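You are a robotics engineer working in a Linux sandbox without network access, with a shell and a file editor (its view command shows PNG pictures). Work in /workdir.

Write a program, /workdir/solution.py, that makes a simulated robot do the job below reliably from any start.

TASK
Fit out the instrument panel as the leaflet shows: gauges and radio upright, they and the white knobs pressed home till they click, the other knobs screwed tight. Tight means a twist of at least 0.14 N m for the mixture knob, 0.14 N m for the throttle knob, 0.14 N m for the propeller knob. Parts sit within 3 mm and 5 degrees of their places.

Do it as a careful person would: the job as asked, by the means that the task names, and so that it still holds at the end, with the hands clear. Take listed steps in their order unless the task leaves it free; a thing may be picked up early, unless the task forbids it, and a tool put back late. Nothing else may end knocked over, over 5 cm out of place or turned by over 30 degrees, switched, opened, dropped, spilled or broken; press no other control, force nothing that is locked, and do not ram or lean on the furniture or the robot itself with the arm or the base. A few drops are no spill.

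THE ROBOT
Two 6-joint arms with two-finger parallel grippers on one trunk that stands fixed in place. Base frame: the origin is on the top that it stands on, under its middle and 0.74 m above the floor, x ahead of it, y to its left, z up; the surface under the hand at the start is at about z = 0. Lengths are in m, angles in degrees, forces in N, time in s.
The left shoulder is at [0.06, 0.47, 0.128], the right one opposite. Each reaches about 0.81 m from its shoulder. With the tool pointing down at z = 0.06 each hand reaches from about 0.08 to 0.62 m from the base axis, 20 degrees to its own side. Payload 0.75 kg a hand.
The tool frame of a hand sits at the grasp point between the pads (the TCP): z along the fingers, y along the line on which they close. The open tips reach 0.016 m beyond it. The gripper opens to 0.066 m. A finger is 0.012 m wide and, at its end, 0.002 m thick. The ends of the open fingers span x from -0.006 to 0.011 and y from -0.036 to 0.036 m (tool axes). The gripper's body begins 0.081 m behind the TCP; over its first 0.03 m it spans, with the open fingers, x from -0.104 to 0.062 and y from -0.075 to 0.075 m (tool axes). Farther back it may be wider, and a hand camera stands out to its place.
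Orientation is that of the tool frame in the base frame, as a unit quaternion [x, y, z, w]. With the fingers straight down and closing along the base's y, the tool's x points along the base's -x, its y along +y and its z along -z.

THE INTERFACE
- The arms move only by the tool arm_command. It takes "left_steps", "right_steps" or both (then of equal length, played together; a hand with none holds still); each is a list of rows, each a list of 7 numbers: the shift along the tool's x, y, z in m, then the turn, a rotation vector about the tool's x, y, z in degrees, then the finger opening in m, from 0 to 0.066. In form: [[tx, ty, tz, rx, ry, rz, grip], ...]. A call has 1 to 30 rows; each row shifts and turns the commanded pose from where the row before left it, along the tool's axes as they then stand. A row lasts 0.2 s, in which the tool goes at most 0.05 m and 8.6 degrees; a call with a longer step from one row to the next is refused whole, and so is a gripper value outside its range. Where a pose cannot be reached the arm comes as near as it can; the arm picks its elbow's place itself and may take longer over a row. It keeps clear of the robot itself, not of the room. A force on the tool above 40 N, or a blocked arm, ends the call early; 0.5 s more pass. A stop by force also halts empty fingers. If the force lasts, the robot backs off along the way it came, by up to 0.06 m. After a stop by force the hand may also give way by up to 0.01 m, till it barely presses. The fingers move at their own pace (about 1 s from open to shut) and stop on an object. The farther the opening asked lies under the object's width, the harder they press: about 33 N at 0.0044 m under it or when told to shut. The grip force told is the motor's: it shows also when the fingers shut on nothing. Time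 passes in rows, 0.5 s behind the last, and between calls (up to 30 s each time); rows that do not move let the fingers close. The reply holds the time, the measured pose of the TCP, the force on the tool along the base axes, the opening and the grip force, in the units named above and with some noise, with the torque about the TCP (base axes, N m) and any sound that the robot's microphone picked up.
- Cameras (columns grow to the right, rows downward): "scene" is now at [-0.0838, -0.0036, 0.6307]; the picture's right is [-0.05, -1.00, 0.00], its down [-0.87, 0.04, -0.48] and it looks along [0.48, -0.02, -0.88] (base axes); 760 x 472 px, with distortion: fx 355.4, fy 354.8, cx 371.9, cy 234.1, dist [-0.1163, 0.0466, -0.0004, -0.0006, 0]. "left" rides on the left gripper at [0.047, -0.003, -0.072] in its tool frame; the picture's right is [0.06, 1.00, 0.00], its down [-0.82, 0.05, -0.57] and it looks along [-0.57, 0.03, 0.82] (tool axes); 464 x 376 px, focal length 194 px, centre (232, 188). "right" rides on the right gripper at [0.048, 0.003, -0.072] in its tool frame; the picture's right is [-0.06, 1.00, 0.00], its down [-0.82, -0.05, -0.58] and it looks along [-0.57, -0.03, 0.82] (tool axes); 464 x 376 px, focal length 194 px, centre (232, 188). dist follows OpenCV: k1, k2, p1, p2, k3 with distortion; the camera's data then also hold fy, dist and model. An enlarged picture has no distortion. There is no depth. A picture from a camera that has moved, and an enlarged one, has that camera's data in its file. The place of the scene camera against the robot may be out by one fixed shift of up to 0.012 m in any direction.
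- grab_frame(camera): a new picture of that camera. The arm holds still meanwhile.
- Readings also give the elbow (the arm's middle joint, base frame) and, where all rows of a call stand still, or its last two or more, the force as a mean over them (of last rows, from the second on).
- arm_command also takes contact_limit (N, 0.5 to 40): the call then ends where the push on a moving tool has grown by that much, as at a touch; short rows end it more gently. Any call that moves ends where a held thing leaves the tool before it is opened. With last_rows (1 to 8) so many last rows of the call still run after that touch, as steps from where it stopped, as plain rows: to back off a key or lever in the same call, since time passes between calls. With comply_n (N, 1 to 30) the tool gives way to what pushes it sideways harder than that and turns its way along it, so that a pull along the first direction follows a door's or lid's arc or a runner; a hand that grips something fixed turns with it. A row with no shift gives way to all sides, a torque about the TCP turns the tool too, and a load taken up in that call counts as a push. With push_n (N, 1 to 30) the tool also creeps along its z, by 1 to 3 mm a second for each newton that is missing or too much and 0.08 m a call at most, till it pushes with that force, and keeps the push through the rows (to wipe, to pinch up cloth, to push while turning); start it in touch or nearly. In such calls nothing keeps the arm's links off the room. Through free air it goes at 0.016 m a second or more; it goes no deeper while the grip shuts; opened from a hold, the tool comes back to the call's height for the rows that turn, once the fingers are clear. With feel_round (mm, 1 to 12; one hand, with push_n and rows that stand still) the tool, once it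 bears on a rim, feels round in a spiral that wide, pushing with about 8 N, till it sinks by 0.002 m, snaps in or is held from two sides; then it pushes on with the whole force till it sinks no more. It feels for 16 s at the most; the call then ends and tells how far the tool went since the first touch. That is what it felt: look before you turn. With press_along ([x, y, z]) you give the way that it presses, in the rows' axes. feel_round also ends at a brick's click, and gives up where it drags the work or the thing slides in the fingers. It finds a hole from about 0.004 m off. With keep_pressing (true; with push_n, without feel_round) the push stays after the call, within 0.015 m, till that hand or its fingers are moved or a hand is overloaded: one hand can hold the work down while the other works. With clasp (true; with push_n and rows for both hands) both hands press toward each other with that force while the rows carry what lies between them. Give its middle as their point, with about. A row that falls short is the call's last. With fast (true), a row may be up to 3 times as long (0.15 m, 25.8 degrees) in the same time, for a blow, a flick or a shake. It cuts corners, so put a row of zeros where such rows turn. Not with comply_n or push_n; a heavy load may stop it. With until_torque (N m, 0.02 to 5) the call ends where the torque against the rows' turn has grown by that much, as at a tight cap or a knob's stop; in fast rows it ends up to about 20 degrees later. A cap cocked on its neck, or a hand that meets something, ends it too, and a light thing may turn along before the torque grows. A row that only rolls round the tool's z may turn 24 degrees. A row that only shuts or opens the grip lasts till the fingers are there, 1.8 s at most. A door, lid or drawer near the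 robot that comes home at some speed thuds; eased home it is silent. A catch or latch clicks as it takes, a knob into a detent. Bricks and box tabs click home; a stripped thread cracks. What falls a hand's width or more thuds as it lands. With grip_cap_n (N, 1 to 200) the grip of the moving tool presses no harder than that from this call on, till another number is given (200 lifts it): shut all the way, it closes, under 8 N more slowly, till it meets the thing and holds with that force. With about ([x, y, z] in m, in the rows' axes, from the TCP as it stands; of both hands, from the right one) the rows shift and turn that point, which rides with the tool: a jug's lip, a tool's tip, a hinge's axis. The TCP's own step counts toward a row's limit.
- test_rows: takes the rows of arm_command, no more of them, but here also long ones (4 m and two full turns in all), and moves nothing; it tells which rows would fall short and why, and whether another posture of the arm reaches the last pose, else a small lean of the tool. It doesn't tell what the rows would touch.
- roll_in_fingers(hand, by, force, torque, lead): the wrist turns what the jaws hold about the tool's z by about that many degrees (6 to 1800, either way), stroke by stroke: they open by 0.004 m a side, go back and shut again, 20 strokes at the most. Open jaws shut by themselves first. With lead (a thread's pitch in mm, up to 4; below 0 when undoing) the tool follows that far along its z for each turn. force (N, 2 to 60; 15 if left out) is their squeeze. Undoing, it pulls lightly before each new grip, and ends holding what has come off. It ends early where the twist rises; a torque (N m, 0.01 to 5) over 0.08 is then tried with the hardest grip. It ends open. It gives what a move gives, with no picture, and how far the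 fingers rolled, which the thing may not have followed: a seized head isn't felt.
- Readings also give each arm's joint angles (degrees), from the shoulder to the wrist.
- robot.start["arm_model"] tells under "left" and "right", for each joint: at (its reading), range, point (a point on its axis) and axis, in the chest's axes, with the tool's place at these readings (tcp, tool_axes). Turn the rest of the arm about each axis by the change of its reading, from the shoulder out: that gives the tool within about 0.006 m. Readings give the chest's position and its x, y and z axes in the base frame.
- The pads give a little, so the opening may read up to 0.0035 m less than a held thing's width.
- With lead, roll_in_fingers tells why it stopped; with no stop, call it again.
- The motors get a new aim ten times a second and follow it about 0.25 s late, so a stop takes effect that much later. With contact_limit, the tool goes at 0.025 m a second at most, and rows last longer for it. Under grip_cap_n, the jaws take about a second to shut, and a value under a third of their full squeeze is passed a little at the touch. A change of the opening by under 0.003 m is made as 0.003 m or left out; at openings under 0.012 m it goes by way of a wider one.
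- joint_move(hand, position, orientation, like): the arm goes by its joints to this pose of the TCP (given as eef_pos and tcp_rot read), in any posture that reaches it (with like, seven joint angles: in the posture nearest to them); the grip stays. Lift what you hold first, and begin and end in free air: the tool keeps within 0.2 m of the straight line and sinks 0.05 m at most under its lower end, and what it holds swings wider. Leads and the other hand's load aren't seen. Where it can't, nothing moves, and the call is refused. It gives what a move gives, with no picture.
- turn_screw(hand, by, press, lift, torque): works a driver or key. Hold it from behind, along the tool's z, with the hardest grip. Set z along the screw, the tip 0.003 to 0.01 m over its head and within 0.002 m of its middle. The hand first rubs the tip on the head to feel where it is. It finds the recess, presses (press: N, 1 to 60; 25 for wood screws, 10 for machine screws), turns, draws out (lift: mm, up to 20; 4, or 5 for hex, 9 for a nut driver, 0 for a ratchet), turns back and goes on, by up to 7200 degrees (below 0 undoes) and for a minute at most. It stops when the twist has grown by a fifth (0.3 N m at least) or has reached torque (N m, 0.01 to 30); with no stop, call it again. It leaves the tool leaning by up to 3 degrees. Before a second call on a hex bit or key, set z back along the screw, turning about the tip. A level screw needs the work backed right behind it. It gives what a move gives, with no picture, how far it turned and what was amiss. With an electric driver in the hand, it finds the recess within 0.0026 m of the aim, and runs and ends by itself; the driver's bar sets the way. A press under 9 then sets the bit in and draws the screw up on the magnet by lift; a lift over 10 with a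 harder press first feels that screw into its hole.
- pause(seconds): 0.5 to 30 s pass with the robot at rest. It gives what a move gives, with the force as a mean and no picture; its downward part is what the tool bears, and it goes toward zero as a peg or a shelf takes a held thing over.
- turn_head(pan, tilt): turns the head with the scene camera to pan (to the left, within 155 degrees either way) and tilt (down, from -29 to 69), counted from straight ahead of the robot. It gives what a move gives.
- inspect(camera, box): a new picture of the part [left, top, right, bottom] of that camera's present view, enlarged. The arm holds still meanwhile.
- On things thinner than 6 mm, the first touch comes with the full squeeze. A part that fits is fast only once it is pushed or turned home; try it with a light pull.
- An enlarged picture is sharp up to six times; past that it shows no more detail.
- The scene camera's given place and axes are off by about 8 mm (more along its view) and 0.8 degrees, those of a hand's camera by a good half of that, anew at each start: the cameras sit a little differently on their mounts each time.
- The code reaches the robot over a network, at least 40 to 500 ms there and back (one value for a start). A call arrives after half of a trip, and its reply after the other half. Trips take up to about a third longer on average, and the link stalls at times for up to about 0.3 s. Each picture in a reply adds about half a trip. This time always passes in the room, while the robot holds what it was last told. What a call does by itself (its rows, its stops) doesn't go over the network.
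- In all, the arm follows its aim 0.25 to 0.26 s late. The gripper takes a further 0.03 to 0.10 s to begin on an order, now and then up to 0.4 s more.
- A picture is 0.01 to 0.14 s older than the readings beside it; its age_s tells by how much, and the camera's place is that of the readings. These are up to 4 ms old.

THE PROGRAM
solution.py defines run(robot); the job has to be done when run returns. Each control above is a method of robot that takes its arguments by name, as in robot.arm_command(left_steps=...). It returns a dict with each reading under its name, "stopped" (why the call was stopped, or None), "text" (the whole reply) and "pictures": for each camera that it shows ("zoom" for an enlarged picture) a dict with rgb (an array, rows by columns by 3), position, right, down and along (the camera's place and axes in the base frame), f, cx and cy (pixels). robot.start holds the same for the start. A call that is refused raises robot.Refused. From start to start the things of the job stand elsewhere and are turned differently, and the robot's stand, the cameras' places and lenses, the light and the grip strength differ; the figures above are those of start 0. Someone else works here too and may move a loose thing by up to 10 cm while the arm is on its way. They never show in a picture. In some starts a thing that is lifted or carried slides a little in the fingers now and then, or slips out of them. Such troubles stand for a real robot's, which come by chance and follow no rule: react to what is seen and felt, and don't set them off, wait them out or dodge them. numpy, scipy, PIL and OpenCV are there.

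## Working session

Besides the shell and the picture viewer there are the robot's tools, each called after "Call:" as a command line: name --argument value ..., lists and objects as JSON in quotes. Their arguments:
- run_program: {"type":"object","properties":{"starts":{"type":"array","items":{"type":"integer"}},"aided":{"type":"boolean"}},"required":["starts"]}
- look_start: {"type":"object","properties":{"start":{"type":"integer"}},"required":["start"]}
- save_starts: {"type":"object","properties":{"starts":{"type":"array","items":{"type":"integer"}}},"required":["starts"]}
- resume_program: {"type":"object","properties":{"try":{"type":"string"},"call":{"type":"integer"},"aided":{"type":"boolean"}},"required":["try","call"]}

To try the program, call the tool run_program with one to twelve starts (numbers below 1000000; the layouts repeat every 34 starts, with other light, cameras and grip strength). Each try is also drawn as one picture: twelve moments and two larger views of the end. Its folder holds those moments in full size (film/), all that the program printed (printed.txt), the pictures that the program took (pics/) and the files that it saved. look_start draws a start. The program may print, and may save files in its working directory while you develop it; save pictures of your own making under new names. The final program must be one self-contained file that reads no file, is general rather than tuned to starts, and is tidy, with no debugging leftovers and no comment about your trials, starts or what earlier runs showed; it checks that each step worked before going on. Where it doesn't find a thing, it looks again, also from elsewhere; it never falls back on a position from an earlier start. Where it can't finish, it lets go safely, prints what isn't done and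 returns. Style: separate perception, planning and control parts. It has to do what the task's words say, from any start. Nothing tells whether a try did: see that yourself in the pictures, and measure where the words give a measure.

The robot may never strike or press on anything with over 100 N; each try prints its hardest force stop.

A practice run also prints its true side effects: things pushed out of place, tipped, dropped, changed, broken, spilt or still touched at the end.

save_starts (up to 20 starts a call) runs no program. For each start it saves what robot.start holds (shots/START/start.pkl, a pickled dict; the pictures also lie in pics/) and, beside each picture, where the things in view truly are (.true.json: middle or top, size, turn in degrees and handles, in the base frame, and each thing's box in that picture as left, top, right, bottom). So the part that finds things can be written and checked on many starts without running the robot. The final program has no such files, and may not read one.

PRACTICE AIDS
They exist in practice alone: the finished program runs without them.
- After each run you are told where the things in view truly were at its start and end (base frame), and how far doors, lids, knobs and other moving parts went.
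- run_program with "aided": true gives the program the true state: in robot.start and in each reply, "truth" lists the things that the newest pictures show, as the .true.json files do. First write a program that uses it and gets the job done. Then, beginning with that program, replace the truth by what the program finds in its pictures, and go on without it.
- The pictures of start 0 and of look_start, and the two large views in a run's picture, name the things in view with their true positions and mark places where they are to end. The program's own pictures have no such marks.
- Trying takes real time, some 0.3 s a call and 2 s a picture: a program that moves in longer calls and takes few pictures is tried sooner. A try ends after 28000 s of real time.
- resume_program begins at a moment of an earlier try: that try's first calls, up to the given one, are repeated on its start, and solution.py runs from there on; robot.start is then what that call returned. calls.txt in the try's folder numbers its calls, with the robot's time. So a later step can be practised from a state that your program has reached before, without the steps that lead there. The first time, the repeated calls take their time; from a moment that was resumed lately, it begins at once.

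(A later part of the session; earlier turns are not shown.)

```bash
cd /workdir/src; cat 50_planning.py 70_scout.py 80_job.py
```

```text
class Bench:
    """What stands on the table, as far as it is known."""

    # In the panel's frame: the far strip of the table with the other things on it, and the room round the table.
    OUT_OF_BOUNDS = [box(2, 0.2, -0.06, 0.05, y=0.48), box(2, 0.2, -0.06, 1, y=0.57),
                     box(0.2, 2, -0.06, 1, x=0.9), box(0.2, 2, -0.06, 1, x=-0.9)]
    # Any loose thing may have been moved, so the hand crosses the table above all of them.
    CLUTTER = box(2, 2, 0, 0.035)

    def __init__(self, shoulders):
        self.panel = Panel()
        self.leaflet = []
        self.parts = kit()
        mast = Solid(turn(Y, -11) @ shift(z=0.3), (0.034, 0.034, 0.3), True)
        self.robot = [post(0.052, 0, 0.075), mast]
        for x, y, z in shoulders:
            self.robot += [post(0.11, 0, 0.012, x, y), self.pillar((x, y, z)), box(0.14, 0.1, 0, 0.08, x - 0.13, y)]

    @staticmethod
    def pillar(shoulder):
        return post(0.086, 0, 0.16, *shoulder[:2])

    def set_leaflet(self, foot):
        self.leaflet = [Solid(foot @ turn(Y, 29) @ shift(0.01, 0, 0.155), (0.012, 0.216, 0.158)),
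                        box(0.19, 0.43, 0, 0.03, x=0.11).at(foot)]

    def seats(self, part):
        """Whether the part is known to sit in its place, fast or not."""
        if part.frame is None:
            return False
        off = inverse(self.panel.frame @ part.home) @ part.frame
        return (np.linalg.norm(off[:2, 3]) < 0.0035 and -0.005 < off[2, 3] < part.most_proud and lean_of(off) < 5
                and (len(part.SPINS) > 1 or abs(yaw_of(off)) < 5))

    def part_solids(self, without=None):
        return [solid for part in self.parts if part.frame is not None and part is not without
                for solid in part.solids()]

    def solids(self, without=None):
        return self.robot + self.panel.solids() + self.leaflet + self.part_solids(without)

    def obstacles(self, without=None):
        return self.solids(without) + [solid.at(self.panel.frame) for solid in self.OUT_OF_BOUNDS]


def clearance(arm, postures, opening, solids, load=np.zeros((0, 3)), strict=False):
    """The least room that the gripper, its load and the forearm keep from the solids.

    Fingertips need less; if strict, they too have no room where they touch.
    """
    skin = Hand.skin(opening)
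    bulk = np.r_[np.minimum(-0.15 * skin[:, 2] - 0.004, 0.008), np.zeros(len(load)), [0.045] * 3, [0.035] * 3]
    clouds, as_read = [], []
    for q in postures:
        tool, (elbow, wrist, read) = arm.calibration.tool(q), arm.kinematics.chain(q)
        clouds.append(np.r_[placed(tool, np.r_[skin, load, [(0, 0, -0.15), (0, 0, -0.2)]]),
                            [wrist + (elbow - wrist) * t for t in (0.2, 0.4, 0.6, 0.8)]])
        as_read.append(placed(read, skin))
    clouds = np.array(clouds)
    low, high = clouds.min((0, 1)) - 0.08, clouds.max((0, 1)) + 0.08
    room = min(0.03, (clouds[..., 2] - bulk)[:, bulk > 0].min())
    # The robot keeps the gripper off its shoulder, and goes by its own readings for that.
    room = min(room, 4 * (Bench.pillar(arm.kinematics.shoulder).distance(np.array(as_read)).min() - 0.012))
    for solid in solids:
        if solid.distance(np.clip(solid.frame[:3, 3], low, high)) < max(solid.half):
            distances = solid.distance(clouds)
            room = min(room, (distances - bulk).min(), 4 * distances.min() if strict else room)
    return room


def raised(arm, q, height):
    """The posture with the tool lifted to at least that height."""
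    tool = arm.calibration.tool(q)
    if tool[2, 3] >= height:
        return q
    lifted = arm.calibration.joints(arm.calibration.lifted(tool, height - tool[2, 3]))
    lifted[5] = q[5] + wrapped(lifted[5] - q[5])
    return np.clip(lifted, *(arm.kinematics.limits + (5, -5)).T)


def drawn_in(arm, q):
    """The posture with the tool as high and turned as before, but near enough for the elbow to be well bent."""
    tool, twist = arm.kinematics.forward(q), q[5]
    inward = pose(0.01 * unit((arm.kinematics.shoulder - tool[:3, 3]) * (1, 1, 0)))
    while arm.kinematics.bend(q) < 45:
        tool = inward @ tool
        q = arm.kinematics.solve(tool)
    return np.r_[q[:5], twist]


def joint_line(arm, start, end):
    """Postures from start to end, a row apart."""
    knots = [arm.kinematics.forward(q) for q in np.linspace(start, end, 5)]
    distance, angle = np.sum([gap(a, b) for a, b in zip(knots, knots[1:])], 0)
    return list(np.linspace(start, end, 2 + int(max(distance / 0.036, angle / 7.4)))[1:])


def route(arm, goal, opening, solids, load):
    """Postures that lead to the goal: straight if that is free, else over the top; None if there is no way."""
    at_ends = clearance(arm, [arm.q, goal], opening, solids, load)
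    best = (max(-0.01, min(0.002, at_ends - 0.002)), None)
    for height in (0.0, 0.13, 0.17, 0.22, 0.3):
        stops = [arm.q, raised(arm, arm.q, height), raised(arm, goal, height), goal]
        if np.abs(goal - arm.q).max() > 30:
            stops[2:2] = [drawn_in(arm, stops[1] + (stops[2] - stops[1]) * share) for share in (0.2, 0.8)]
        path = [q for a, b in zip(stops, stops[1:]) if np.abs(a - b).max() > 1e-6 for q in joint_line(arm, a, b)]
        path = path or [goal]
        dense = [q for a, b in zip([arm.q, *path], path) for q in ((a + b) / 2, b)]
        room = clearance(arm, dense, opening, solids, load)
        if room > best[0]:
            best = (room, path)
        if room >= min(0.02, at_ends - 0.001):
            break
    return best[1]


def view_pose(arm, target, distance, yaw, tilt):
    """The tool's pose at which its camera has the target in clear view beyond the fingers."""
    tool = turn(Z, yaw) @ FINGERS_DOWN @ turn(Y, tilt)
    camera = tool @ arm.calibration.mount
    tool[:3, 3] = target - distance * unit(camera[:3, 2] - 0.3 * camera[:3, 1]) - camera[:3, 3]
    return tool


def panel_view(arm, bench, twist, tilt):
    """The tool's pose for a view of the panel with the wrist so twisted and tilted, or None."""
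    for aside in np.arange(0, 0.2, 0.02):
        target = bench.panel.frame[:3, 3] + math.copysign(aside, arm.kinematics.shoulder[1]) * Y
        bearing = math.degrees(math.atan2(*(target - arm.kinematics.shoulder)[1::-1]))
        tool = view_pose(arm, target, 0.19, bearing + twist, tilt)
        q = arm.calibration.joints(tool)
        if arm.kinematics.ease(q) > 9 and clearance(arm, [q], Hand.OPEN, bench.obstacles()) > 0.02:
            return tool
    return None


def views_of(arms, target, solids):
    """Arms and tool poses for open views of a point: the steepest first, then slanting ones from all round."""
    views = []
    for arm, yaw, tilt in itertools.product(arms, range(0, 360, 30), (-20, 0, 20, 35)):
        tool = view_pose(arm, target, 0.25, yaw, tilt)
        q, eye = arm.calibration.joints(tool), placed(tool, arm.calibration.mount[:3, 3])
        if arm.kinematics.ease(q) > 3 and clearance(arm, [q], Hand.OPEN, solids) > 0.015:
            views.append((unit(eye - target), arm, tool))
    for wanted in (Z, Z + X, Z + Y, Z - Y, Z - X)[:len(views)]:
        yield views.pop(np.argmax([view[0] @ wanted for view in views]))[1:]


@dataclass
class Leg:
    """One carry: an arm takes the part where it starts and lets go of it at the end, on the table or at home."""
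    arm: "Arm"
    grasp: Grasp
    start: np.ndarray
    end: np.ndarray
    ends_home: bool
    merit: float


class Planner:
    """Chooses arm and grasp, and a place to set a part down where no single grasp serves."""

    LIFT = 0.06
    # The room wanted round the hand; the lesser figures eat into its margins, for a part that lies hemmed in.
    ROOMS = (0.003, -0.002, -0.008)
    GOOD = 20

    def __init__(self, bench, arms):
        self.bench, self.arms = bench, arms
        self.failures = []

    def avoid(self, arm, tool):
        """Think less of holds like this one from now on."""
        self.failures.append((arm, tool))

    def dislike(self, arm, tool):
        return 6 * sum(other is arm and np.less(gap(tool, failed), (0.02, 20)).all() for other, failed in self.failures)

    def rate(self, arm, grasp, part, frame, solids, is_home=False, least_room=ROOMS[0]):
        """How well an arm can hold a part at a pose (0: not at all), and the best of the poses that look like it."""
        options = []
        if np.linalg.norm(frame[:3, 3] - arm.kinematics.shoulder) < 0.76:
            for spin in part.spins(frame):
                spun = frame @ turn(Z, spin)
                tool = spun @ grasp.frame
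                stops = tool, shift(z=(part.entry + 0.008) * is_home) @ tool, arm.calibration.lifted(tool, self.LIFT)
                postures = [arm.calibration.joints(stop) for stop in stops]
                ease, twist = min(map(arm.kinematics.ease, postures)), arm.kinematics.sense * postures[0][5]
                if ease > 1:
                    dislike = self.dislike(arm, tool) + (part.awkwardness(twist) if is_home else 0.005 * abs(twist))
                    options.append((min(ease, 15) - dislike, postures, spun))
        best = (0.0, frame)
        for ease, postures, spun in sorted(options, key=lambda option: -option[0]):
            if best[0] > max(0, ease + 15.99):
                break
            room = clearance(arm, postures, grasp.opening, solids, strict=True)
            if room > least_room:
                best = max(best, (max(0.1, ease + 1000 * min(room, 0.016)), spun), key=lambda option: option[0])
        return best

    def holds(self, part, frame, grasps, solids, **options):
        """The arms and grasps that can hold the part at a pose, each with its merit and the pose as held."""
        rated = [(arm, grasp, *self.rate(arm, grasp, part, frame, solids, **options))
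                 for arm in self.arms for grasp in grasps]
        return [hold for hold in rated if hold[2] > 0]

    def best_leg(self, part, holds, end, solids, ends_home=False):
        legs = []
        for arm, grasp, merit, start in holds:
            end_merit, spun = self.rate(arm, grasp, part, end, solids, ends_home)
            if end_merit > 0:
                merit = 0.7 * min(merit, end_merit) + 0.3 * max(merit, end_merit)
                legs.append(Leg(arm, grasp, start, spun, ends_home, merit * (1 - abs(grasp.tilt) / 270)))
        return max(legs, key=lambda leg: leg.merit, default=None)

    def free_places(self, part, frame, rest, solids):
        """Poses on the table with room round the part, those on its way from a pose to its home first."""
        here, home = frame[:3, 3] * (1, 1, 0), (self.bench.panel.frame @ part.home)[:3, 3]
        spots = np.r_[[here], lattice(13, 25, 0.04).reshape(-1, 3) + (0.28, 0, 0)]
        outline = part.corners(rest) * (1, 1, 0) + 0.012 * Z
        outline = np.r_[outline, (outline + outline.mean(0)) / 2, [outline.mean(0)]]
        for spot in sorted(spots, key=lambda p: np.linalg.norm(p - here) + 0.7 * np.linalg.norm(p - home)):
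            for yaw in range(0, 360 // len(part.SPINS), 30):
                points = placed(upright(spot, yaw), outline)
                if all(solid.distance(points).min() > 0.022 for solid in solids):
                    yield upright(spot, yaw) @ rest

    def by_way_of_table(self, part, holds, rest, onward, solids, to_beat=0.0):
        """The best leg to a place on the table from which one of the onward holds can take the part."""
        if not holds or not onward:
            return None
        best, enough = (to_beat, None), min(self.GOOD + 4, 0.7 * max(hold[2] for hold in holds) + 6)
        for count, place in enumerate(self.free_places(part, part.frame, rest, solids)):
            leg = self.best_leg(part, holds, place, solids)
            if leg and leg.merit > best[0]:
                after = self.best_leg(part, onward, place, solids)
                if after and min(leg.merit, after.merit) > best[0]:
                    best = (min(leg.merit, after.merit), leg)
            if best[1] and best[0] > enough - count / 20 or to_beat and count > 200:
                break
        return best[1]

    def place_for(self, part, arm, grasp, frame):
        """The nearest place at which an arm can set down the part that it holds at a pose, or None."""
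        solids = self.bench.obstacles(part)
        for place in self.free_places(part, frame, part.rest(frame), solids):
            merit, spun = self.rate(arm, grasp, part, place, solids)
            if merit > 12:
                return spun
        return None

    def next_leg(self, part):
        """The leg that takes the part home, or one after which that is possible or much easier; else None."""
        solids = self.bench.obstacles(part)
        for room in self.ROOMS:
            holds = self.holds(part, part.frame, part.grasps(part.frame), solids, least_room=room)
            leg = self.leg_from(part, holds, solids)
            if leg:
                return leg
        return None

    def leg_from(self, part, holds, solids):
        home = self.bench.panel.frame @ part.home
        fitting = [grasp for grasp in part.grasps(home) if abs(grasp.tilt) <= part.MOST_TILT]
        at_home = self.holds(part, home, fitting, solids, is_home=True)
        if lean_of(part.frame) < 45:
            upright_enough = [hold for hold in holds if abs(hold[1].tilt) <= part.MOST_TILT]
            direct = self.best_leg(part, upright_enough, home, solids, True)
            if self.bench.seats(part) or direct and direct.merit > self.GOOD:
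                return direct
            to_beat = direct.merit + 4 if direct else 0
            return self.by_way_of_table(part, holds, part.standing, at_home, solids, to_beat) or direct
        righted = part.righted(part.frame)
        onward = at_home if righted is part.standing else self.righting_holds(part, righted)
        leg = self.by_way_of_table(part, [hold for hold in holds if hold[1].rights], righted, onward, solids)
        if leg and self.dislike(leg.arm, leg.start @ leg.grasp.frame) < 12:
            return leg
        moving, onward = [hold for hold in holds if not hold[1].rights], self.righting_holds(part, part.frame)
        return self.by_way_of_table(part, moving, part.rest(part.frame), onward, solids) or leg

    def righting_holds(self, part, frame):
        return [(arm, grasp, 100, None) for arm in self.arms for grasp in part.grasps(frame) if grasp.rights]

    def presser(self, part):
        """The arm and the tool's pose that press best on a fitted part: fingers upright, elbow well bent."""
        solids, face, options = self.bench.obstacles(part), (self.bench.panel.frame @ part.home)[:3, 3], []
        for arm, yaw, tilt in itertools.product(self.arms, range(0, 360, 30), (0, 12, 24)):
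            tool = pinch(face, yaw, tilt, 0).frame
            q = arm.calibration.joints(tool)
            if arm.kinematics.ease(q) > 1 and clearance(arm, [q], 0, solids) > 0:
                merit = min(arm.kinematics.bend(q), 70) - 1.5 * tilt - 0.05 * abs(q[5]) - self.dislike(arm, tool)
                options.append((merit, arm, tool))
        if not options:
            raise Trouble(f"no hand can press on the {part.name}")
        return max(options, key=lambda option: option[0])[1:]
# ======================================================================================
# Control: looking round, handling the parts, and the job as a whole
# ======================================================================================

class Scout:
    """Takes the cameras where they can see, and keeps the bench's knowledge fresh."""

    PATCHES = [(np.array([x, y, 0.0]), (0.36, 0.5)) for x in (0.12, 0.47) for y in (-0.44, 0, 0.44)]

    def __init__(self, robot, arms, bench):
        self.head, self.arms, self.bench = Head(robot), arms, bench
        bench.panel.frame = find_panel(self.head.sight(robot.start["pictures"]["scene"]))

    def park(self, but=None):
        for arm in self.arms:
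            aside = shift(0.27, math.copysign(0.5, arm.kinematics.shoulder[1]), 0.3) @ FINGERS_DOWN
            if arm is not but and gap(arm.tool, aside)[0] > 0.05:
                arm.travel(aside, self.bench.obstacles() + [Bench.CLUTTER])

    def bring(self, arm, goal):
        """Take an empty hand to a pose, with the other arm out of the way."""
        self.park(but=arm)
        arm.travel(goal, self.bench.obstacles() + [Bench.CLUTTER])

    def find_fixtures(self):
        self.park()
        panel, spread = self.bench.panel, (0.01, 0.01, 0.015, 1, 1, 3)
        for pan in (0, 15, -15):
            whole = self.head.face(pan)
            panel.frame = find_panel(whole)
            fit = panel.measure([self.head.look(panel.solids()[0].corners(0.02))], panel.frame, 0.015, spread)
            if fit.agreeing >= 15:
                panel.frame = self.head.level_by(fit.frame)
                score, foot = find_leaflet(whole)
                if score > 0.3:
                    self.bench.set_leaflet(foot)
                    return
        raise Trouble("the panel and the leaflet were not both found")

    def calibrate(self, arm):
        """Learn the arm's errors from views of the panel with the wrist in different postures."""
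        panel, calibration, sights = self.bench.panel, arm.calibration, []
        for twist, tilt in ((0, 0), (90, -20), (90, 20), (-90, 20), (-90, -20), (45, 10), (-45, 10), (0, 20)):
            tool = panel_view(arm, self.bench, twist, tilt)
            if tool is not None and len(sights) < 5:
                with contextlib.suppress(Trouble):
                    self.bring(arm, tool)
                    sight, reach = arm.look(), 0.03 if sights else 0.05
                    fit = panel.measure([sight], panel.frame, reach, (0.015, 0.015, 0.008, 3, 3, 3))
                    if fit.agreeing >= 8 and fit.share > 0.7:
                        calibration.panel_views.append((arm.q, *calibration.weighed(sight, fit)))
                        calibration.learn(panel.frame)
                        sights.append(sight)
        if len(sights) < 3:
            raise Trouble(f"the {arm.hand} hand's camera does not see the panel")
        for sight in sights:
            calibration.see_tips(sight, arm.opening)
        calibration.learn(panel.frame)

    def survey(self):
        """Find the loose parts anew with the scene camera."""
        self.park()
        self.head.face(0)
        views = [(self.head.look(box(*extent, 0, 0.05).at(pose(centre)).corners()), centre, extent)
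                 for centre, extent in self.PATCHES]
        loose = [part for part in self.bench.parts if not self.bench.seats(part)]
        for part in loose:
            if part.frame is not None:
                part.frame, part.lost_at = None, part.frame[:3, 3]
        arms = [solid for arm in self.arms for solid in arm.solids()]
        for part in loose:
            part.frame = find_part(part, views, self.bench.solids() + arms)

    def search_panel(self, part):
        """Look for a part on the panel, in its place or beside it."""
        panel = self.bench.panel
        sight = self.head.look(panel.solids()[0].corners(0.04))
        others = self.bench.robot + self.bench.leaflet + [solid for arm in self.arms for solid in arm.solids()]
        others += [solid for like in self.bench.parts if isinstance(like, type(part)) and self.bench.seats(like)
                   for solid in like.solids()]
        part.frame = find_part(part, [(sight, panel.frame[:3, 3], (0.3, 0.38))], others, [panel.frame @ part.home])

    def look_round(self, part):
        """Look for a part with the hands' cameras round the spot where it went missing; it may have tumbled."""
        if part.lost_at is None:
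            return
        spot, part.lost_at, sights = part.lost_at * (1, 1, 0), None, []
        panel, solids = self.bench.panel, self.bench.solids()
        centres = spot + lattice(3, 3, 0.08).reshape(-1, 3)
        centres[:, 2] = 0.033 + Panel.HEIGHT * (panel.solids()[0].distance(centres + 0.01 * Z) < 0)
        views = views_of(self.arms, spot + 0.04 * Z, self.bench.obstacles() + [post(0.1, 0, 0.1, *spot[:2])])
        for arm, tool in itertools.islice(views, 5 if part.FACE_SIZE else 1):
            with contextlib.suppress(Trouble):
                self.bring(arm, tool)
                sights.append(arm.look(post(0.14, 0.02, 0.06, *spot[:2]).corners()))
                part.frame = find_askew(part, sights[-1], centres) if part.FACE_SIZE else None
                if part.frame is None:
                    part.frame = find_part(part, [(sights[-1], spot, (0.26, 0.26))], solids)
                if part.frame is not None:
                    return
        if isinstance(part, Gauge):
            on_panel = spot + Panel.HEIGHT * Z, "black", panel.openings() + self.bench.part_solids()
            part.frame = find_tumbled(part, sights, [(spot, "any", solids), on_panel])

    def sweep(self, part):
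        """Look for a part with the hands' cameras, first where the panel and the arms hide the table from the head."""
        panel = self.bench.panel.frame
        hidden = [placed(panel, (x, Panel.DEPTH / 2 + 0.03, -Panel.HEIGHT)) for x in (0.11, 0, -0.11)]
        hidden += [np.array([0.14, y, 0]) for y in (0.6, -0.6)]
        elsewhere = [np.array([x, panel[1, 3] + y, 0]) for y in (-0.44, -0.22, 0, 0.22, 0.44) for x in (0.1, 0.3, 0.5)]
        for target in [spot for spot in hidden if abs(spot[1] - panel[1, 3]) < 0.6] + elsewhere:
            for arm, tool in itertools.islice(views_of(self.arms, target, self.bench.obstacles()), 1):
                with contextlib.suppress(Trouble):
                    self.bring(arm, tool)
                    sight = arm.look()
                    for missing in self.bench.parts:
                        if missing.frame is None:
                            missing.frame = find_part(missing, [(sight, target, (0.28, 0.28))], self.bench.solids())
            if part.frame is not None:
                return

    def locate(self, part):
        for search in (self.look_round, lambda _: self.survey(), self.search_panel, self.sweep):
            if part.frame is None:
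                search(part)
        if part.frame is None:
            raise Trouble(f"the {part.name} is nowhere to be seen")

    def panel_seen_by(self, arm, load=()):
        """The panel's pose as this hand's camera has it from here, which cancels the arm's own error."""
        sight, panel = arm.look(), self.bench.panel
        sight.hide(self.bench.part_solids() + list(load))
        return panel.measure([sight], panel.frame, 0.002, (0.001,) * 3 + (0.15,) * 3).frame
class Job:
    STEPS, REPEATS = 16, 4  # The most steps spent on a part, and the most that may end in the same trouble.

    def __init__(self, robot):
        self.robot = robot
        self.arms = [Arm(robot, hand) for hand in ("left", "right")]
        self.bench = Bench([arm.kinematics.shoulder for arm in self.arms])
        self.scout = Scout(robot, self.arms, self.bench)
        self.planner = Planner(self.bench, self.arms)

    def prepare(self):
        for arm in self.arms:
            arm.reset_aim()
        self.scout.find_fixtures()
        self.scout.survey()
        for arm in self.arms:
            self.scout.calibrate(arm)

    def is_done(self, part):
        return part.fast and self.bench.seats(part)

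    def step(self, part):
        """Do the next thing that the part needs."""
        self.scout.locate(part)
        if self.is_done(part):
            return
        if self.bench.seats(part) and not isinstance(part, ScrewKnob):
            return Pressing(part, self.scout, self.planner).run()
        leg = self.planner.next_leg(part)
        if leg is None:
            part.frame, part.lost_at = None, part.frame[:3, 3]
            raise Trouble(f"no hand can take the {part.name}")
        Carry(part, leg, self.scout, self.planner).run()

    def fit(self, part):
        """Work on a part until it is fast in its place. Gives what is amiss, or None."""
        radio = next(other for other in self.bench.parts if isinstance(other, Radio))
        if isinstance(part, PushKnob) and not self.bench.seats(radio):
            return "the radio is not in"
        troubles = ["it does not stay where it is put"]
        for _ in range(self.STEPS):
            try:
                self.step(part)
            except Exception as trouble:
                troubles.append(str(trouble))
                print("Trouble:", trouble)
            if self.is_done(part):
                return None
            if troubles.count(troubles[-1]) == self.REPEATS:
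                break
        return troubles[-1]

    def work(self):
        try:
            self.prepare()
        except Trouble as trouble:
            print("Nothing is done:", trouble)
            return
        for part in self.bench.parts:
            amiss = self.fit(part)
            print(f"Not done: the {part.name}: {amiss}" if amiss else f"Fitted the {part.name}")
        with contextlib.suppress(Trouble):
            self.scout.park()


def run(robot):
    Job(robot).work()
```

View /workdir/runs/036_start145/film.png

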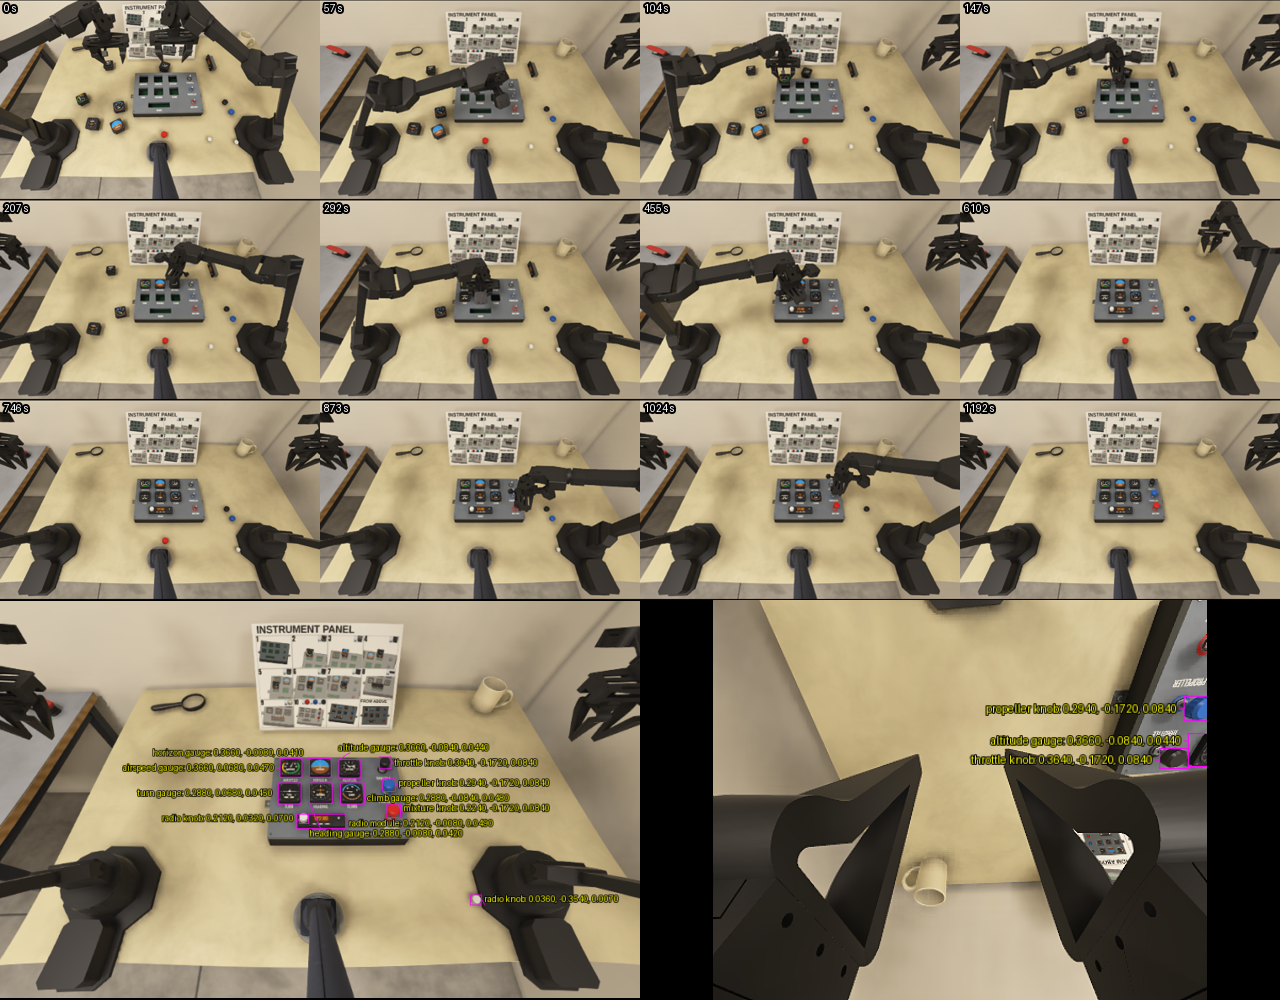

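```bash
cd /workdir/dev; python3 build.py dev; cat build.py; cat ../src/60_arm.py ../src/40_kinematics.py
```

```text
# build.py            -> dev/lib.py only
# build.py final      -> solution.py = src
# build.py dev [only=a,b] [resume=RUN:CALL] [extra.py ...]
import sys,glob,os,pickle,base64
os.chdir('/workdir')
parts=[open(f).read().strip('\n') for f in sorted(glob.glob('src/*.py'))]
def join(ps): return '\n\n\n'.join(ps)+'\n'
open('dev/lib.py','w').write(join(parts))
if len(sys.argv)>1:
    for a in sys.argv[1:]:
        if a=='dev': parts.append(open('dev/trace.py').read())
        elif a.startswith('only='): parts.append('ONLY=%r'%a[5:].split(','))
        elif a.startswith('resume='):
            r,c=a[7:].split(':'); d=glob.glob(f'runs/{r}*')[0]; S=pickle.load(open(d+'/states.pkl','rb'))
            b=base64.b64encode(S[int(c)]).decode(); parts.append('BASE[0]=%s\nSTATE="""\n%s"""'%(c,'\n'.join(b[i:i+100] for i in range(0,len(b),100))))
        elif a!='final': parts.append(open('dev/'+a).read())
    open('solution.py','w').write(join(parts))
# ======================================================================================
# Control: one soft arm
# ======================================================================================

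class Trouble(Exception):
    """A step did not go as planned."""


class Arm:
    """Moves one arm in world poses. Friction makes each joint trail its aim, so the aim leads by as much."""

    STIFFNESS = np.radians([43, 265, 227, 10.4, 37, 10.4])
    # For fine moves: how far an aim must turn back before its joint does, and the least turn worth making.
    SLACK = np.array([0.25, 0, 0.6, 0, 0.35, 0.28])
    LEAST_TURN = np.array([0.025, np.inf, 0.12, np.inf, 0.07, 0.35])

    def __init__(self, robot, hand):
        self.robot, self.hand = robot, hand
        self.kinematics = Kinematics(robot.start, hand)
        self.calibration = Calibration(self.kinematics, hand)
        self.heard = []
        self.note(robot.start)
        mounted = self.kinematics.forward(self.q) @ self.calibration.mount
        self.picture_shift = pose(mounted[:3, 3] - robot.start["pictures"][hand]["position"])
        self.aim = self.q.copy()
        self.grip = Hand.OPEN
        self.way = np.ones(6)
        self.learnt_lead = np.zeros((2, 6))

    def note(self, reply):
        read = pose(reply[self.hand + "_eef_pos"], Rotation.from_quat(reply[self.hand + "_tcp_rot"]).as_rotvec())
        self.q = self.kinematics.solve(read)
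        self.opening = reply[self.hand + "_grip_width"]
        self.posture = list(reply[self.hand + "_joint angles"])
        self.stopped = reply.get("stopped")
        self.heard += [str(reply["heard"])] if "heard" in reply else []

    @property
    def tool(self):
        return self.calibration.tool(self.q)

    def solids(self):
        elbow, wrist, tool = self.kinematics.chain(self.q)
        return [rod(0.065, self.kinematics.shoulder, elbow), rod(0.05, elbow, wrist), rod(0.1, wrist, tool[:3, 3])]

    def look(self, at=None):
        """A picture from the hand's camera; with points to look at, enlarged to them."""
        if at is None:
            picture = self.robot.grab_frame(camera=self.hand)["pictures"][self.hand]
        else:
            whole = Sight(self.robot.start["pictures"][self.hand], self.tool @ self.calibration.camera_on_tool())
            picture = enlarged(self.robot, self.hand, whole, at)
        self.q = self.kinematics.solve(self.picture_shift @ camera_pose(picture) @ inverse(self.calibration.mount))
        tool = self.tool
        fingers = [placed(tool, piece) for piece in Hand.fingers(self.opening)]
        return Sight(picture, tool @ self.calibration.camera_on_tool(), fingers)

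    def lead(self, q, way):
        """Degrees by which the aim must lead each joint while it moves the given way."""
        reach = np.linalg.norm((self.kinematics.chain(q)[1] - self.kinematics.shoulder)[:2])
        rising = np.array([0.2, 0.85 - 2.2 * reach, 0.2, 0.15, 0.3, 0.2]) + self.learnt_lead[0]
        falling = np.array([-0.2, 0.15 - 5.6 * reach, -0.7, -0.15, -0.4, -0.25]) + self.learnt_lead[1]
        return np.where(way > 0, rising, falling)

    def reset_aim(self):
        """Make the robot's aim known again, in free air."""
        aim = self.q + (self.lead(self.q, np.ones(6)) + self.lead(self.q, -np.ones(6))) / 2
        tool = self.kinematics.forward(aim)
        try:
            self.note(self.robot.joint_move(hand=self.hand, position=tool[:3, 3].tolist(), like=self.posture,
                                            orientation=Rotation.from_matrix(tool[:3, :3]).as_quat().tolist()))
            self.aim = aim
        except self.robot.Refused:
            print(f"The {self.hand} arm keeps its old aim")

    def command(self, rows, **options):
        try:
            self.note(self.robot.arm_command(**{self.hand + "_steps": rows}, **options))
        except self.robot.Refused as refusal:
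            raise Trouble(f"a move of the {self.hand} arm was refused") from refusal

    def rows(self, start, end):
        """Rows that lead from one aim to the next, as few as the robot allows."""
        step = six(inverse(self.kinematics.forward(start)) @ self.kinematics.forward(end))
        if np.linalg.norm(step[:3]) < 0.048 and np.linalg.norm(step[3:]) < math.radians(8.4):
            return [[*step[:3].tolist(), *np.degrees(step[3:]).tolist(), self.grip]]
        return self.rows(start, (start + end) / 2) + self.rows((start + end) / 2, end)

    def send(self, aims):
        """Run through joint aims. False if the robot stopped early."""
        rows = [row for start, end in zip([self.aim, *aims], aims) for row in self.rows(start, end)]
        for first in range(0, len(rows), 30):
            self.command(rows[first:first + 30])
            if self.stopped:
                break
        self.aim = self.q.copy() if self.stopped else aims[-1]
        return not self.stopped

    def follow(self, path, retries=4):
        """Move through joint postures, a row each.

        With the elbow nearly straight, the joints' friction alone can read as a force that stops the arm.
        """
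        aims = []
        for before, q in zip([self.q, *path], path):
            self.way = np.where(np.abs(q - before) > 0.05, np.sign(q - before), self.way)
            aims.append(np.clip(q + self.lead(q, self.way), *(self.kinematics.limits + (2, -2)).T))
        moved = self.way * (path[-1] - self.q) > 1.0
        if not self.send(aims):
            if not retries or self.kinematics.bend(self.q) > 40:
                return False
            return self.follow(path[np.abs(path - self.q).max(1).argmin():], retries - 1)
        surprise = np.clip(self.aim - self.q - self.lead(self.q, self.way), -0.5, 0.5) * moved
        self.learnt_lead[(self.way < 0).astype(int), np.arange(6)] += 0.3 * surprise
        return True

    def glide(self, goal, step=0.02):
        """Move the tool along a straight line."""
        frames = [self.calibration.lifted(frame, 0) for frame in between(self.tool, goal, step)[:-1]] + [goal]
        return self.follow([self.calibration.joints(frame) for frame in frames])

    def nudge(self, goal, point=(0, 0, 0)):
        """Make a short move with the joints that stick least, so that a point of the tool gets to its place."""
        def miss(q):
            tool = self.calibration.tool(q)
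            return np.r_[(placed(goal, point) - placed(tool, point)) / (0.0003, 0.0003, 0.001),
                         np.degrees(six(goal @ inverse(tool))[3:]) / (2, 2, 0.3)]

        slopes = np.array([miss(self.q) - miss(self.q + 0.01 * axis) for axis in np.eye(6)]).T / 0.01
        change = np.full(6, 1e3)
        for _ in range(2):
            change = np.linalg.lstsq(slopes * (np.abs(change) > self.LEAST_TURN), miss(self.q), rcond=1e-9)[0]
        way = np.where(np.abs(change) > 1e-6, np.sign(change), self.way)
        start, self.way = self.aim + self.SLACK * (way - self.way) / 2, way
        aims = np.linspace(start, start + change, 2 + int(gap(self.tool, goal)[0] / 0.004))[1:]
        return self.send([*aims, aims[-1]])

    def settle(self, goal, tolerance=0.001, tries=4, point=(0, 0, 0)):
        """Nudge till the point is that near its place, or three times that in height; gives the distance left."""
        for count in range(tries + 1):
            miss = placed(goal, point) - placed(self.tool, point)
            spin = math.degrees(six(goal @ inverse(self.tool))[5])
            if count == tries or np.linalg.norm(miss * (1, 1, 0.35)) < tolerance and abs(spin) < 0.7:
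                return np.linalg.norm(miss)
            if not self.nudge(goal, point):
                raise Trouble(f"the {self.hand} hand has run into something")

    def set_grip(self, opening, **options):
        self.grip = float(min(opening, Hand.OPEN))
        self.command([[0.0] * 6 + [self.grip]] * 2, **options)

    def travel(self, goal, solids, load=np.zeros((0, 3))):
        """Move through free air to a pose; load is the corners of what is held, in the tool's frame."""
        path = route(self, self.calibration.joints(goal), max(self.opening, self.grip), solids, load)
        if path is None:
            raise Trouble(f"the {self.hand} arm has no free way")
        if not self.follow(path):
            raise Trouble(f"the {self.hand} arm was stopped on its way")
        if gap(self.tool, goal)[0] > 0.012:
            self.reset_aim()
            self.glide(goal)

    def rise(self, height):
        return self.glide(self.calibration.lifted(self.tool, height))

    def press(self, q, force):
        """Press straight down from a posture with so many newtons."""
        torques = self.kinematics.torques(q, -force * Z)
        self.way = np.where(np.abs(torques) > 0.5, np.sign(torques), self.way)
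        self.send([q + self.lead(q, self.way) * (np.abs(torques) > 0.5) + torques / self.STIFFNESS])

    def feel_round(self):
        """Let the robot seek the hole under what the hand holds."""
        self.command([[0.0] * 6 + [self.grip]] * 3, push_n=12, feel_round=4, press_along=(-self.tool[2, :3]).tolist())
        self.aim = self.q.copy()

    def relax(self):
        """Stop pushing against what the tool touches; a stop has done that already."""
        if not self.stopped:
            self.send([self.q + self.lead(self.q, self.way) / 2])

    def twist(self, angle, step=23.0, **options):
        """Roll the tool about its z until its last joint stands at that angle. False if it stopped early."""
        before, by = self.q, angle - self.kinematics.sense * self.aim[5]
        count = math.ceil(abs(by) / step) or 1
        self.command([[0.0] * 5 + [by / count, self.grip]] * count, **options)
        self.way[5] = math.copysign(1, self.kinematics.sense * by)
        if self.stopped:
            self.aim = np.r_[before[:5], self.q[5]]
            self.way[1:3] = 1
        else:
            self.aim = np.r_[self.aim[:5], self.kinematics.sense * angle]
        return not self.stopped

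    @property
    def twist_angle(self):
        return self.kinematics.sense * self.q[5]
# ======================================================================================
# Planning: kinematics, clearance, paths and grasps
# ======================================================================================

class Kinematics:
    """The nominal six-joint arm: joint angles (degrees) to the pose as read, and back."""

    JOINTS = [0, 1, 3, 4, 5, 6]

    def __init__(self, start, hand):
        model = start["arm_model"][hand]
        points = np.array(model["point"])
        upper = points[3] - points[1]
        self.sense = np.sign(model["axis"][0][2])
        self.shoulder = points[1] + start["chest position"]
        self.upper = np.linalg.norm(upper)
        self.fore = np.linalg.norm(points[5] - points[3])
        self.tool = np.linalg.norm(model["tcp"] - points[5])
        forward = np.cross(model["axis"][1], Z)
        self.crank = math.degrees(math.atan2(upper @ forward, upper[2])) - model["at"][1]
        self.limits = np.array(model["range"])[self.JOINTS]

    def chain(self, q):
        """Places of the elbow and the wrist, and the pose of the tool."""
        waist = turn(Z, self.sense * q[0])
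        elbow = self.shoulder + self.upper * (waist @ turn(Y, q[1] + self.crank))[:3, 2]
        forearm = waist @ turn(Y, q[1] + q[2])
        wrist = elbow + self.fore * forearm[:3, 2]
        tool = forearm @ turn(Z, self.sense * q[3]) @ turn(Y, q[4]) @ turn(Z, self.sense * q[5])
        tool[:3, 3] = wrist + self.tool * tool[:3, 2]
        return elbow, wrist, tool

    def forward(self, q):
        return self.chain(q)[2]

    def solve(self, tool):
        """Elbow-up joint angles for a pose; a pose too far away gives the stretched arm."""
        reach = tool[:3, 3] - self.tool * tool[:3, 2] - self.shoulder
        length, a, b = np.linalg.norm(reach), self.upper, self.fore
        waist = math.degrees(math.atan2(reach[1], reach[0]))
        at_shoulder, at_elbow = np.degrees(np.arccos(np.clip(
            [(a * a + length ** 2 - b * b) / (2 * a * length), (a * a + b * b - length ** 2) / (2 * a * b)], -1, 1)))
        shoulder = angle_between(reach, Z) - at_shoulder - self.crank
        elbow = 180 - at_elbow + self.crank
        m = inverse(turn(Z, waist) @ turn(Y, shoulder + elbow)) @ tool
        roll, pitch, twist = np.degrees([math.atan2(m[1, 2], m[0, 2]), math.acos(np.clip(m[2, 2], -1, 1)),
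                                         math.atan2(m[2, 1], -m[2, 0])])
        return np.array([self.sense * waist, shoulder, elbow, self.sense * roll, pitch, self.sense * twist])

    def within_reach(self, tool):
        """The pose, leant about the TCP as far as is needed to keep the elbow bent."""
        outward = tool[:3, 3] - self.shoulder
        length, limit = np.linalg.norm(outward), 0.988 * (self.upper + self.fore)
        allowed = np.clip((length ** 2 + self.tool ** 2 - limit ** 2) / (2 * length * self.tool), -1, 1)
        excess = max(0.0, angle_between(tool[:3, 2], outward) - math.degrees(math.acos(allowed)))
        return swung(tool, turn(unit(np.cross(tool[:3, 2], outward)), excess)[:3, :3] @ tool[:3, 2])

    def bend(self, q):
        return q[2] - self.crank

    def ease(self, q):
        """Degrees that a posture keeps from the joints' ends and from a stretched elbow or wrist."""
        ends = np.minimum(q - self.limits[:, 0], self.limits[:, 1] - q).min() - 3
        return min(ends, 0.6 * (self.bend(q) - 13), q[4] - 15, 100 - abs(q[3]), 120 - abs(q[0]))

    def torques(self, q, force):
        """Joint torques (N m) that make the tool exert a force."""
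        here = self.forward(q)[:3, 3]
        moves = np.array([self.forward(q + 0.01 * axis)[:3, 3] - here for axis in np.eye(6)])
        return moves @ force / math.radians(0.01)
```

Call:
run_program --starts '[145]' --aided true

```text
start 145: the program ran to its end; ended at 1214 s after 820 calls; force stops 4, the hardest at 40 N; side effects: none; picture: runs/037_start145/film.png
truly, at the start (base frame, m): airspeed gauge middle [0.266, 0.384, 0.017], turned -149.0 degrees; horizon gauge middle [0.117, 0.18, 0.023], turned -62.0 degrees; altitude gauge middle [0.474, -0.049, 0.02], turned -115.0 degrees; turn gauge middle [0.497, 0.283, 0.018], turned 96.0 degrees; heading gauge middle [0.129, 0.298, 0.021], turned 87.0 degrees; climb gauge middle [0.219, 0.186, 0.015], turned -76.0 degrees; radio module middle [0.516, -0.335, 0.016], turned -178.0 degrees; radio knob middle [0.054, -0.232, 0.007], turned 97.0 degrees; radio knob middle [0.036, -0.354, 0.007], turned 44.0 degrees; mixture knob middle [0.083, -0.028, 0.01], turned 92.0 degrees; throttle knob middle [0.242, -0.354, 0.01], turned -39.0 degrees; propeller knob middle [0.187, -0.372, 0.01], turned -78.0 degrees; leaflet middle [0.658, -0.031, 0.133], turned -90.0 degrees
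truly, at the end (base frame, m): airspeed gauge middle [0.366, 0.068, 0.047], turned -90.0 degrees; horizon gauge middle [0.366, -0.008, 0.041], turned -90.0 degrees; altitude gauge middle [0.366, -0.084, 0.044], turned -90.0 degrees; turn gauge middle [0.288, 0.068, 0.045], turned -90.0 degrees; heading gauge middle [0.288, -0.008, 0.042], turned -90.0 degrees; climb gauge middle [0.288, -0.084, 0.048], turned -90.0 degrees; radio module middle [0.212, -0.008, 0.049], turned -90.0 degrees; radio knob middle [0.212, 0.032, 0.07], turned -25.0 degrees; radio knob middle [0.036, -0.354, 0.007], turned 44.0 degrees; mixture knob middle [0.224, -0.172, 0.084], turned -104.0 degrees; throttle knob middle [0.364, -0.172, 0.084], turned 51.0 degrees; propeller knob middle [0.294, -0.172, 0.084], turned -19.0 degrees
391 Trouble: the tuning knob is not where the hand expects it
442 Trouble: the tuning knob is nowhere to be seen
491 Trouble: the tuning knob is nowhere to be seen
540 Trouble: the tuning knob is nowhere to be seen
589 Trouble: the tuning knob is nowhere to be seen
589 Not done: the tuning knob: the tuning knob is nowhere to be seen
```

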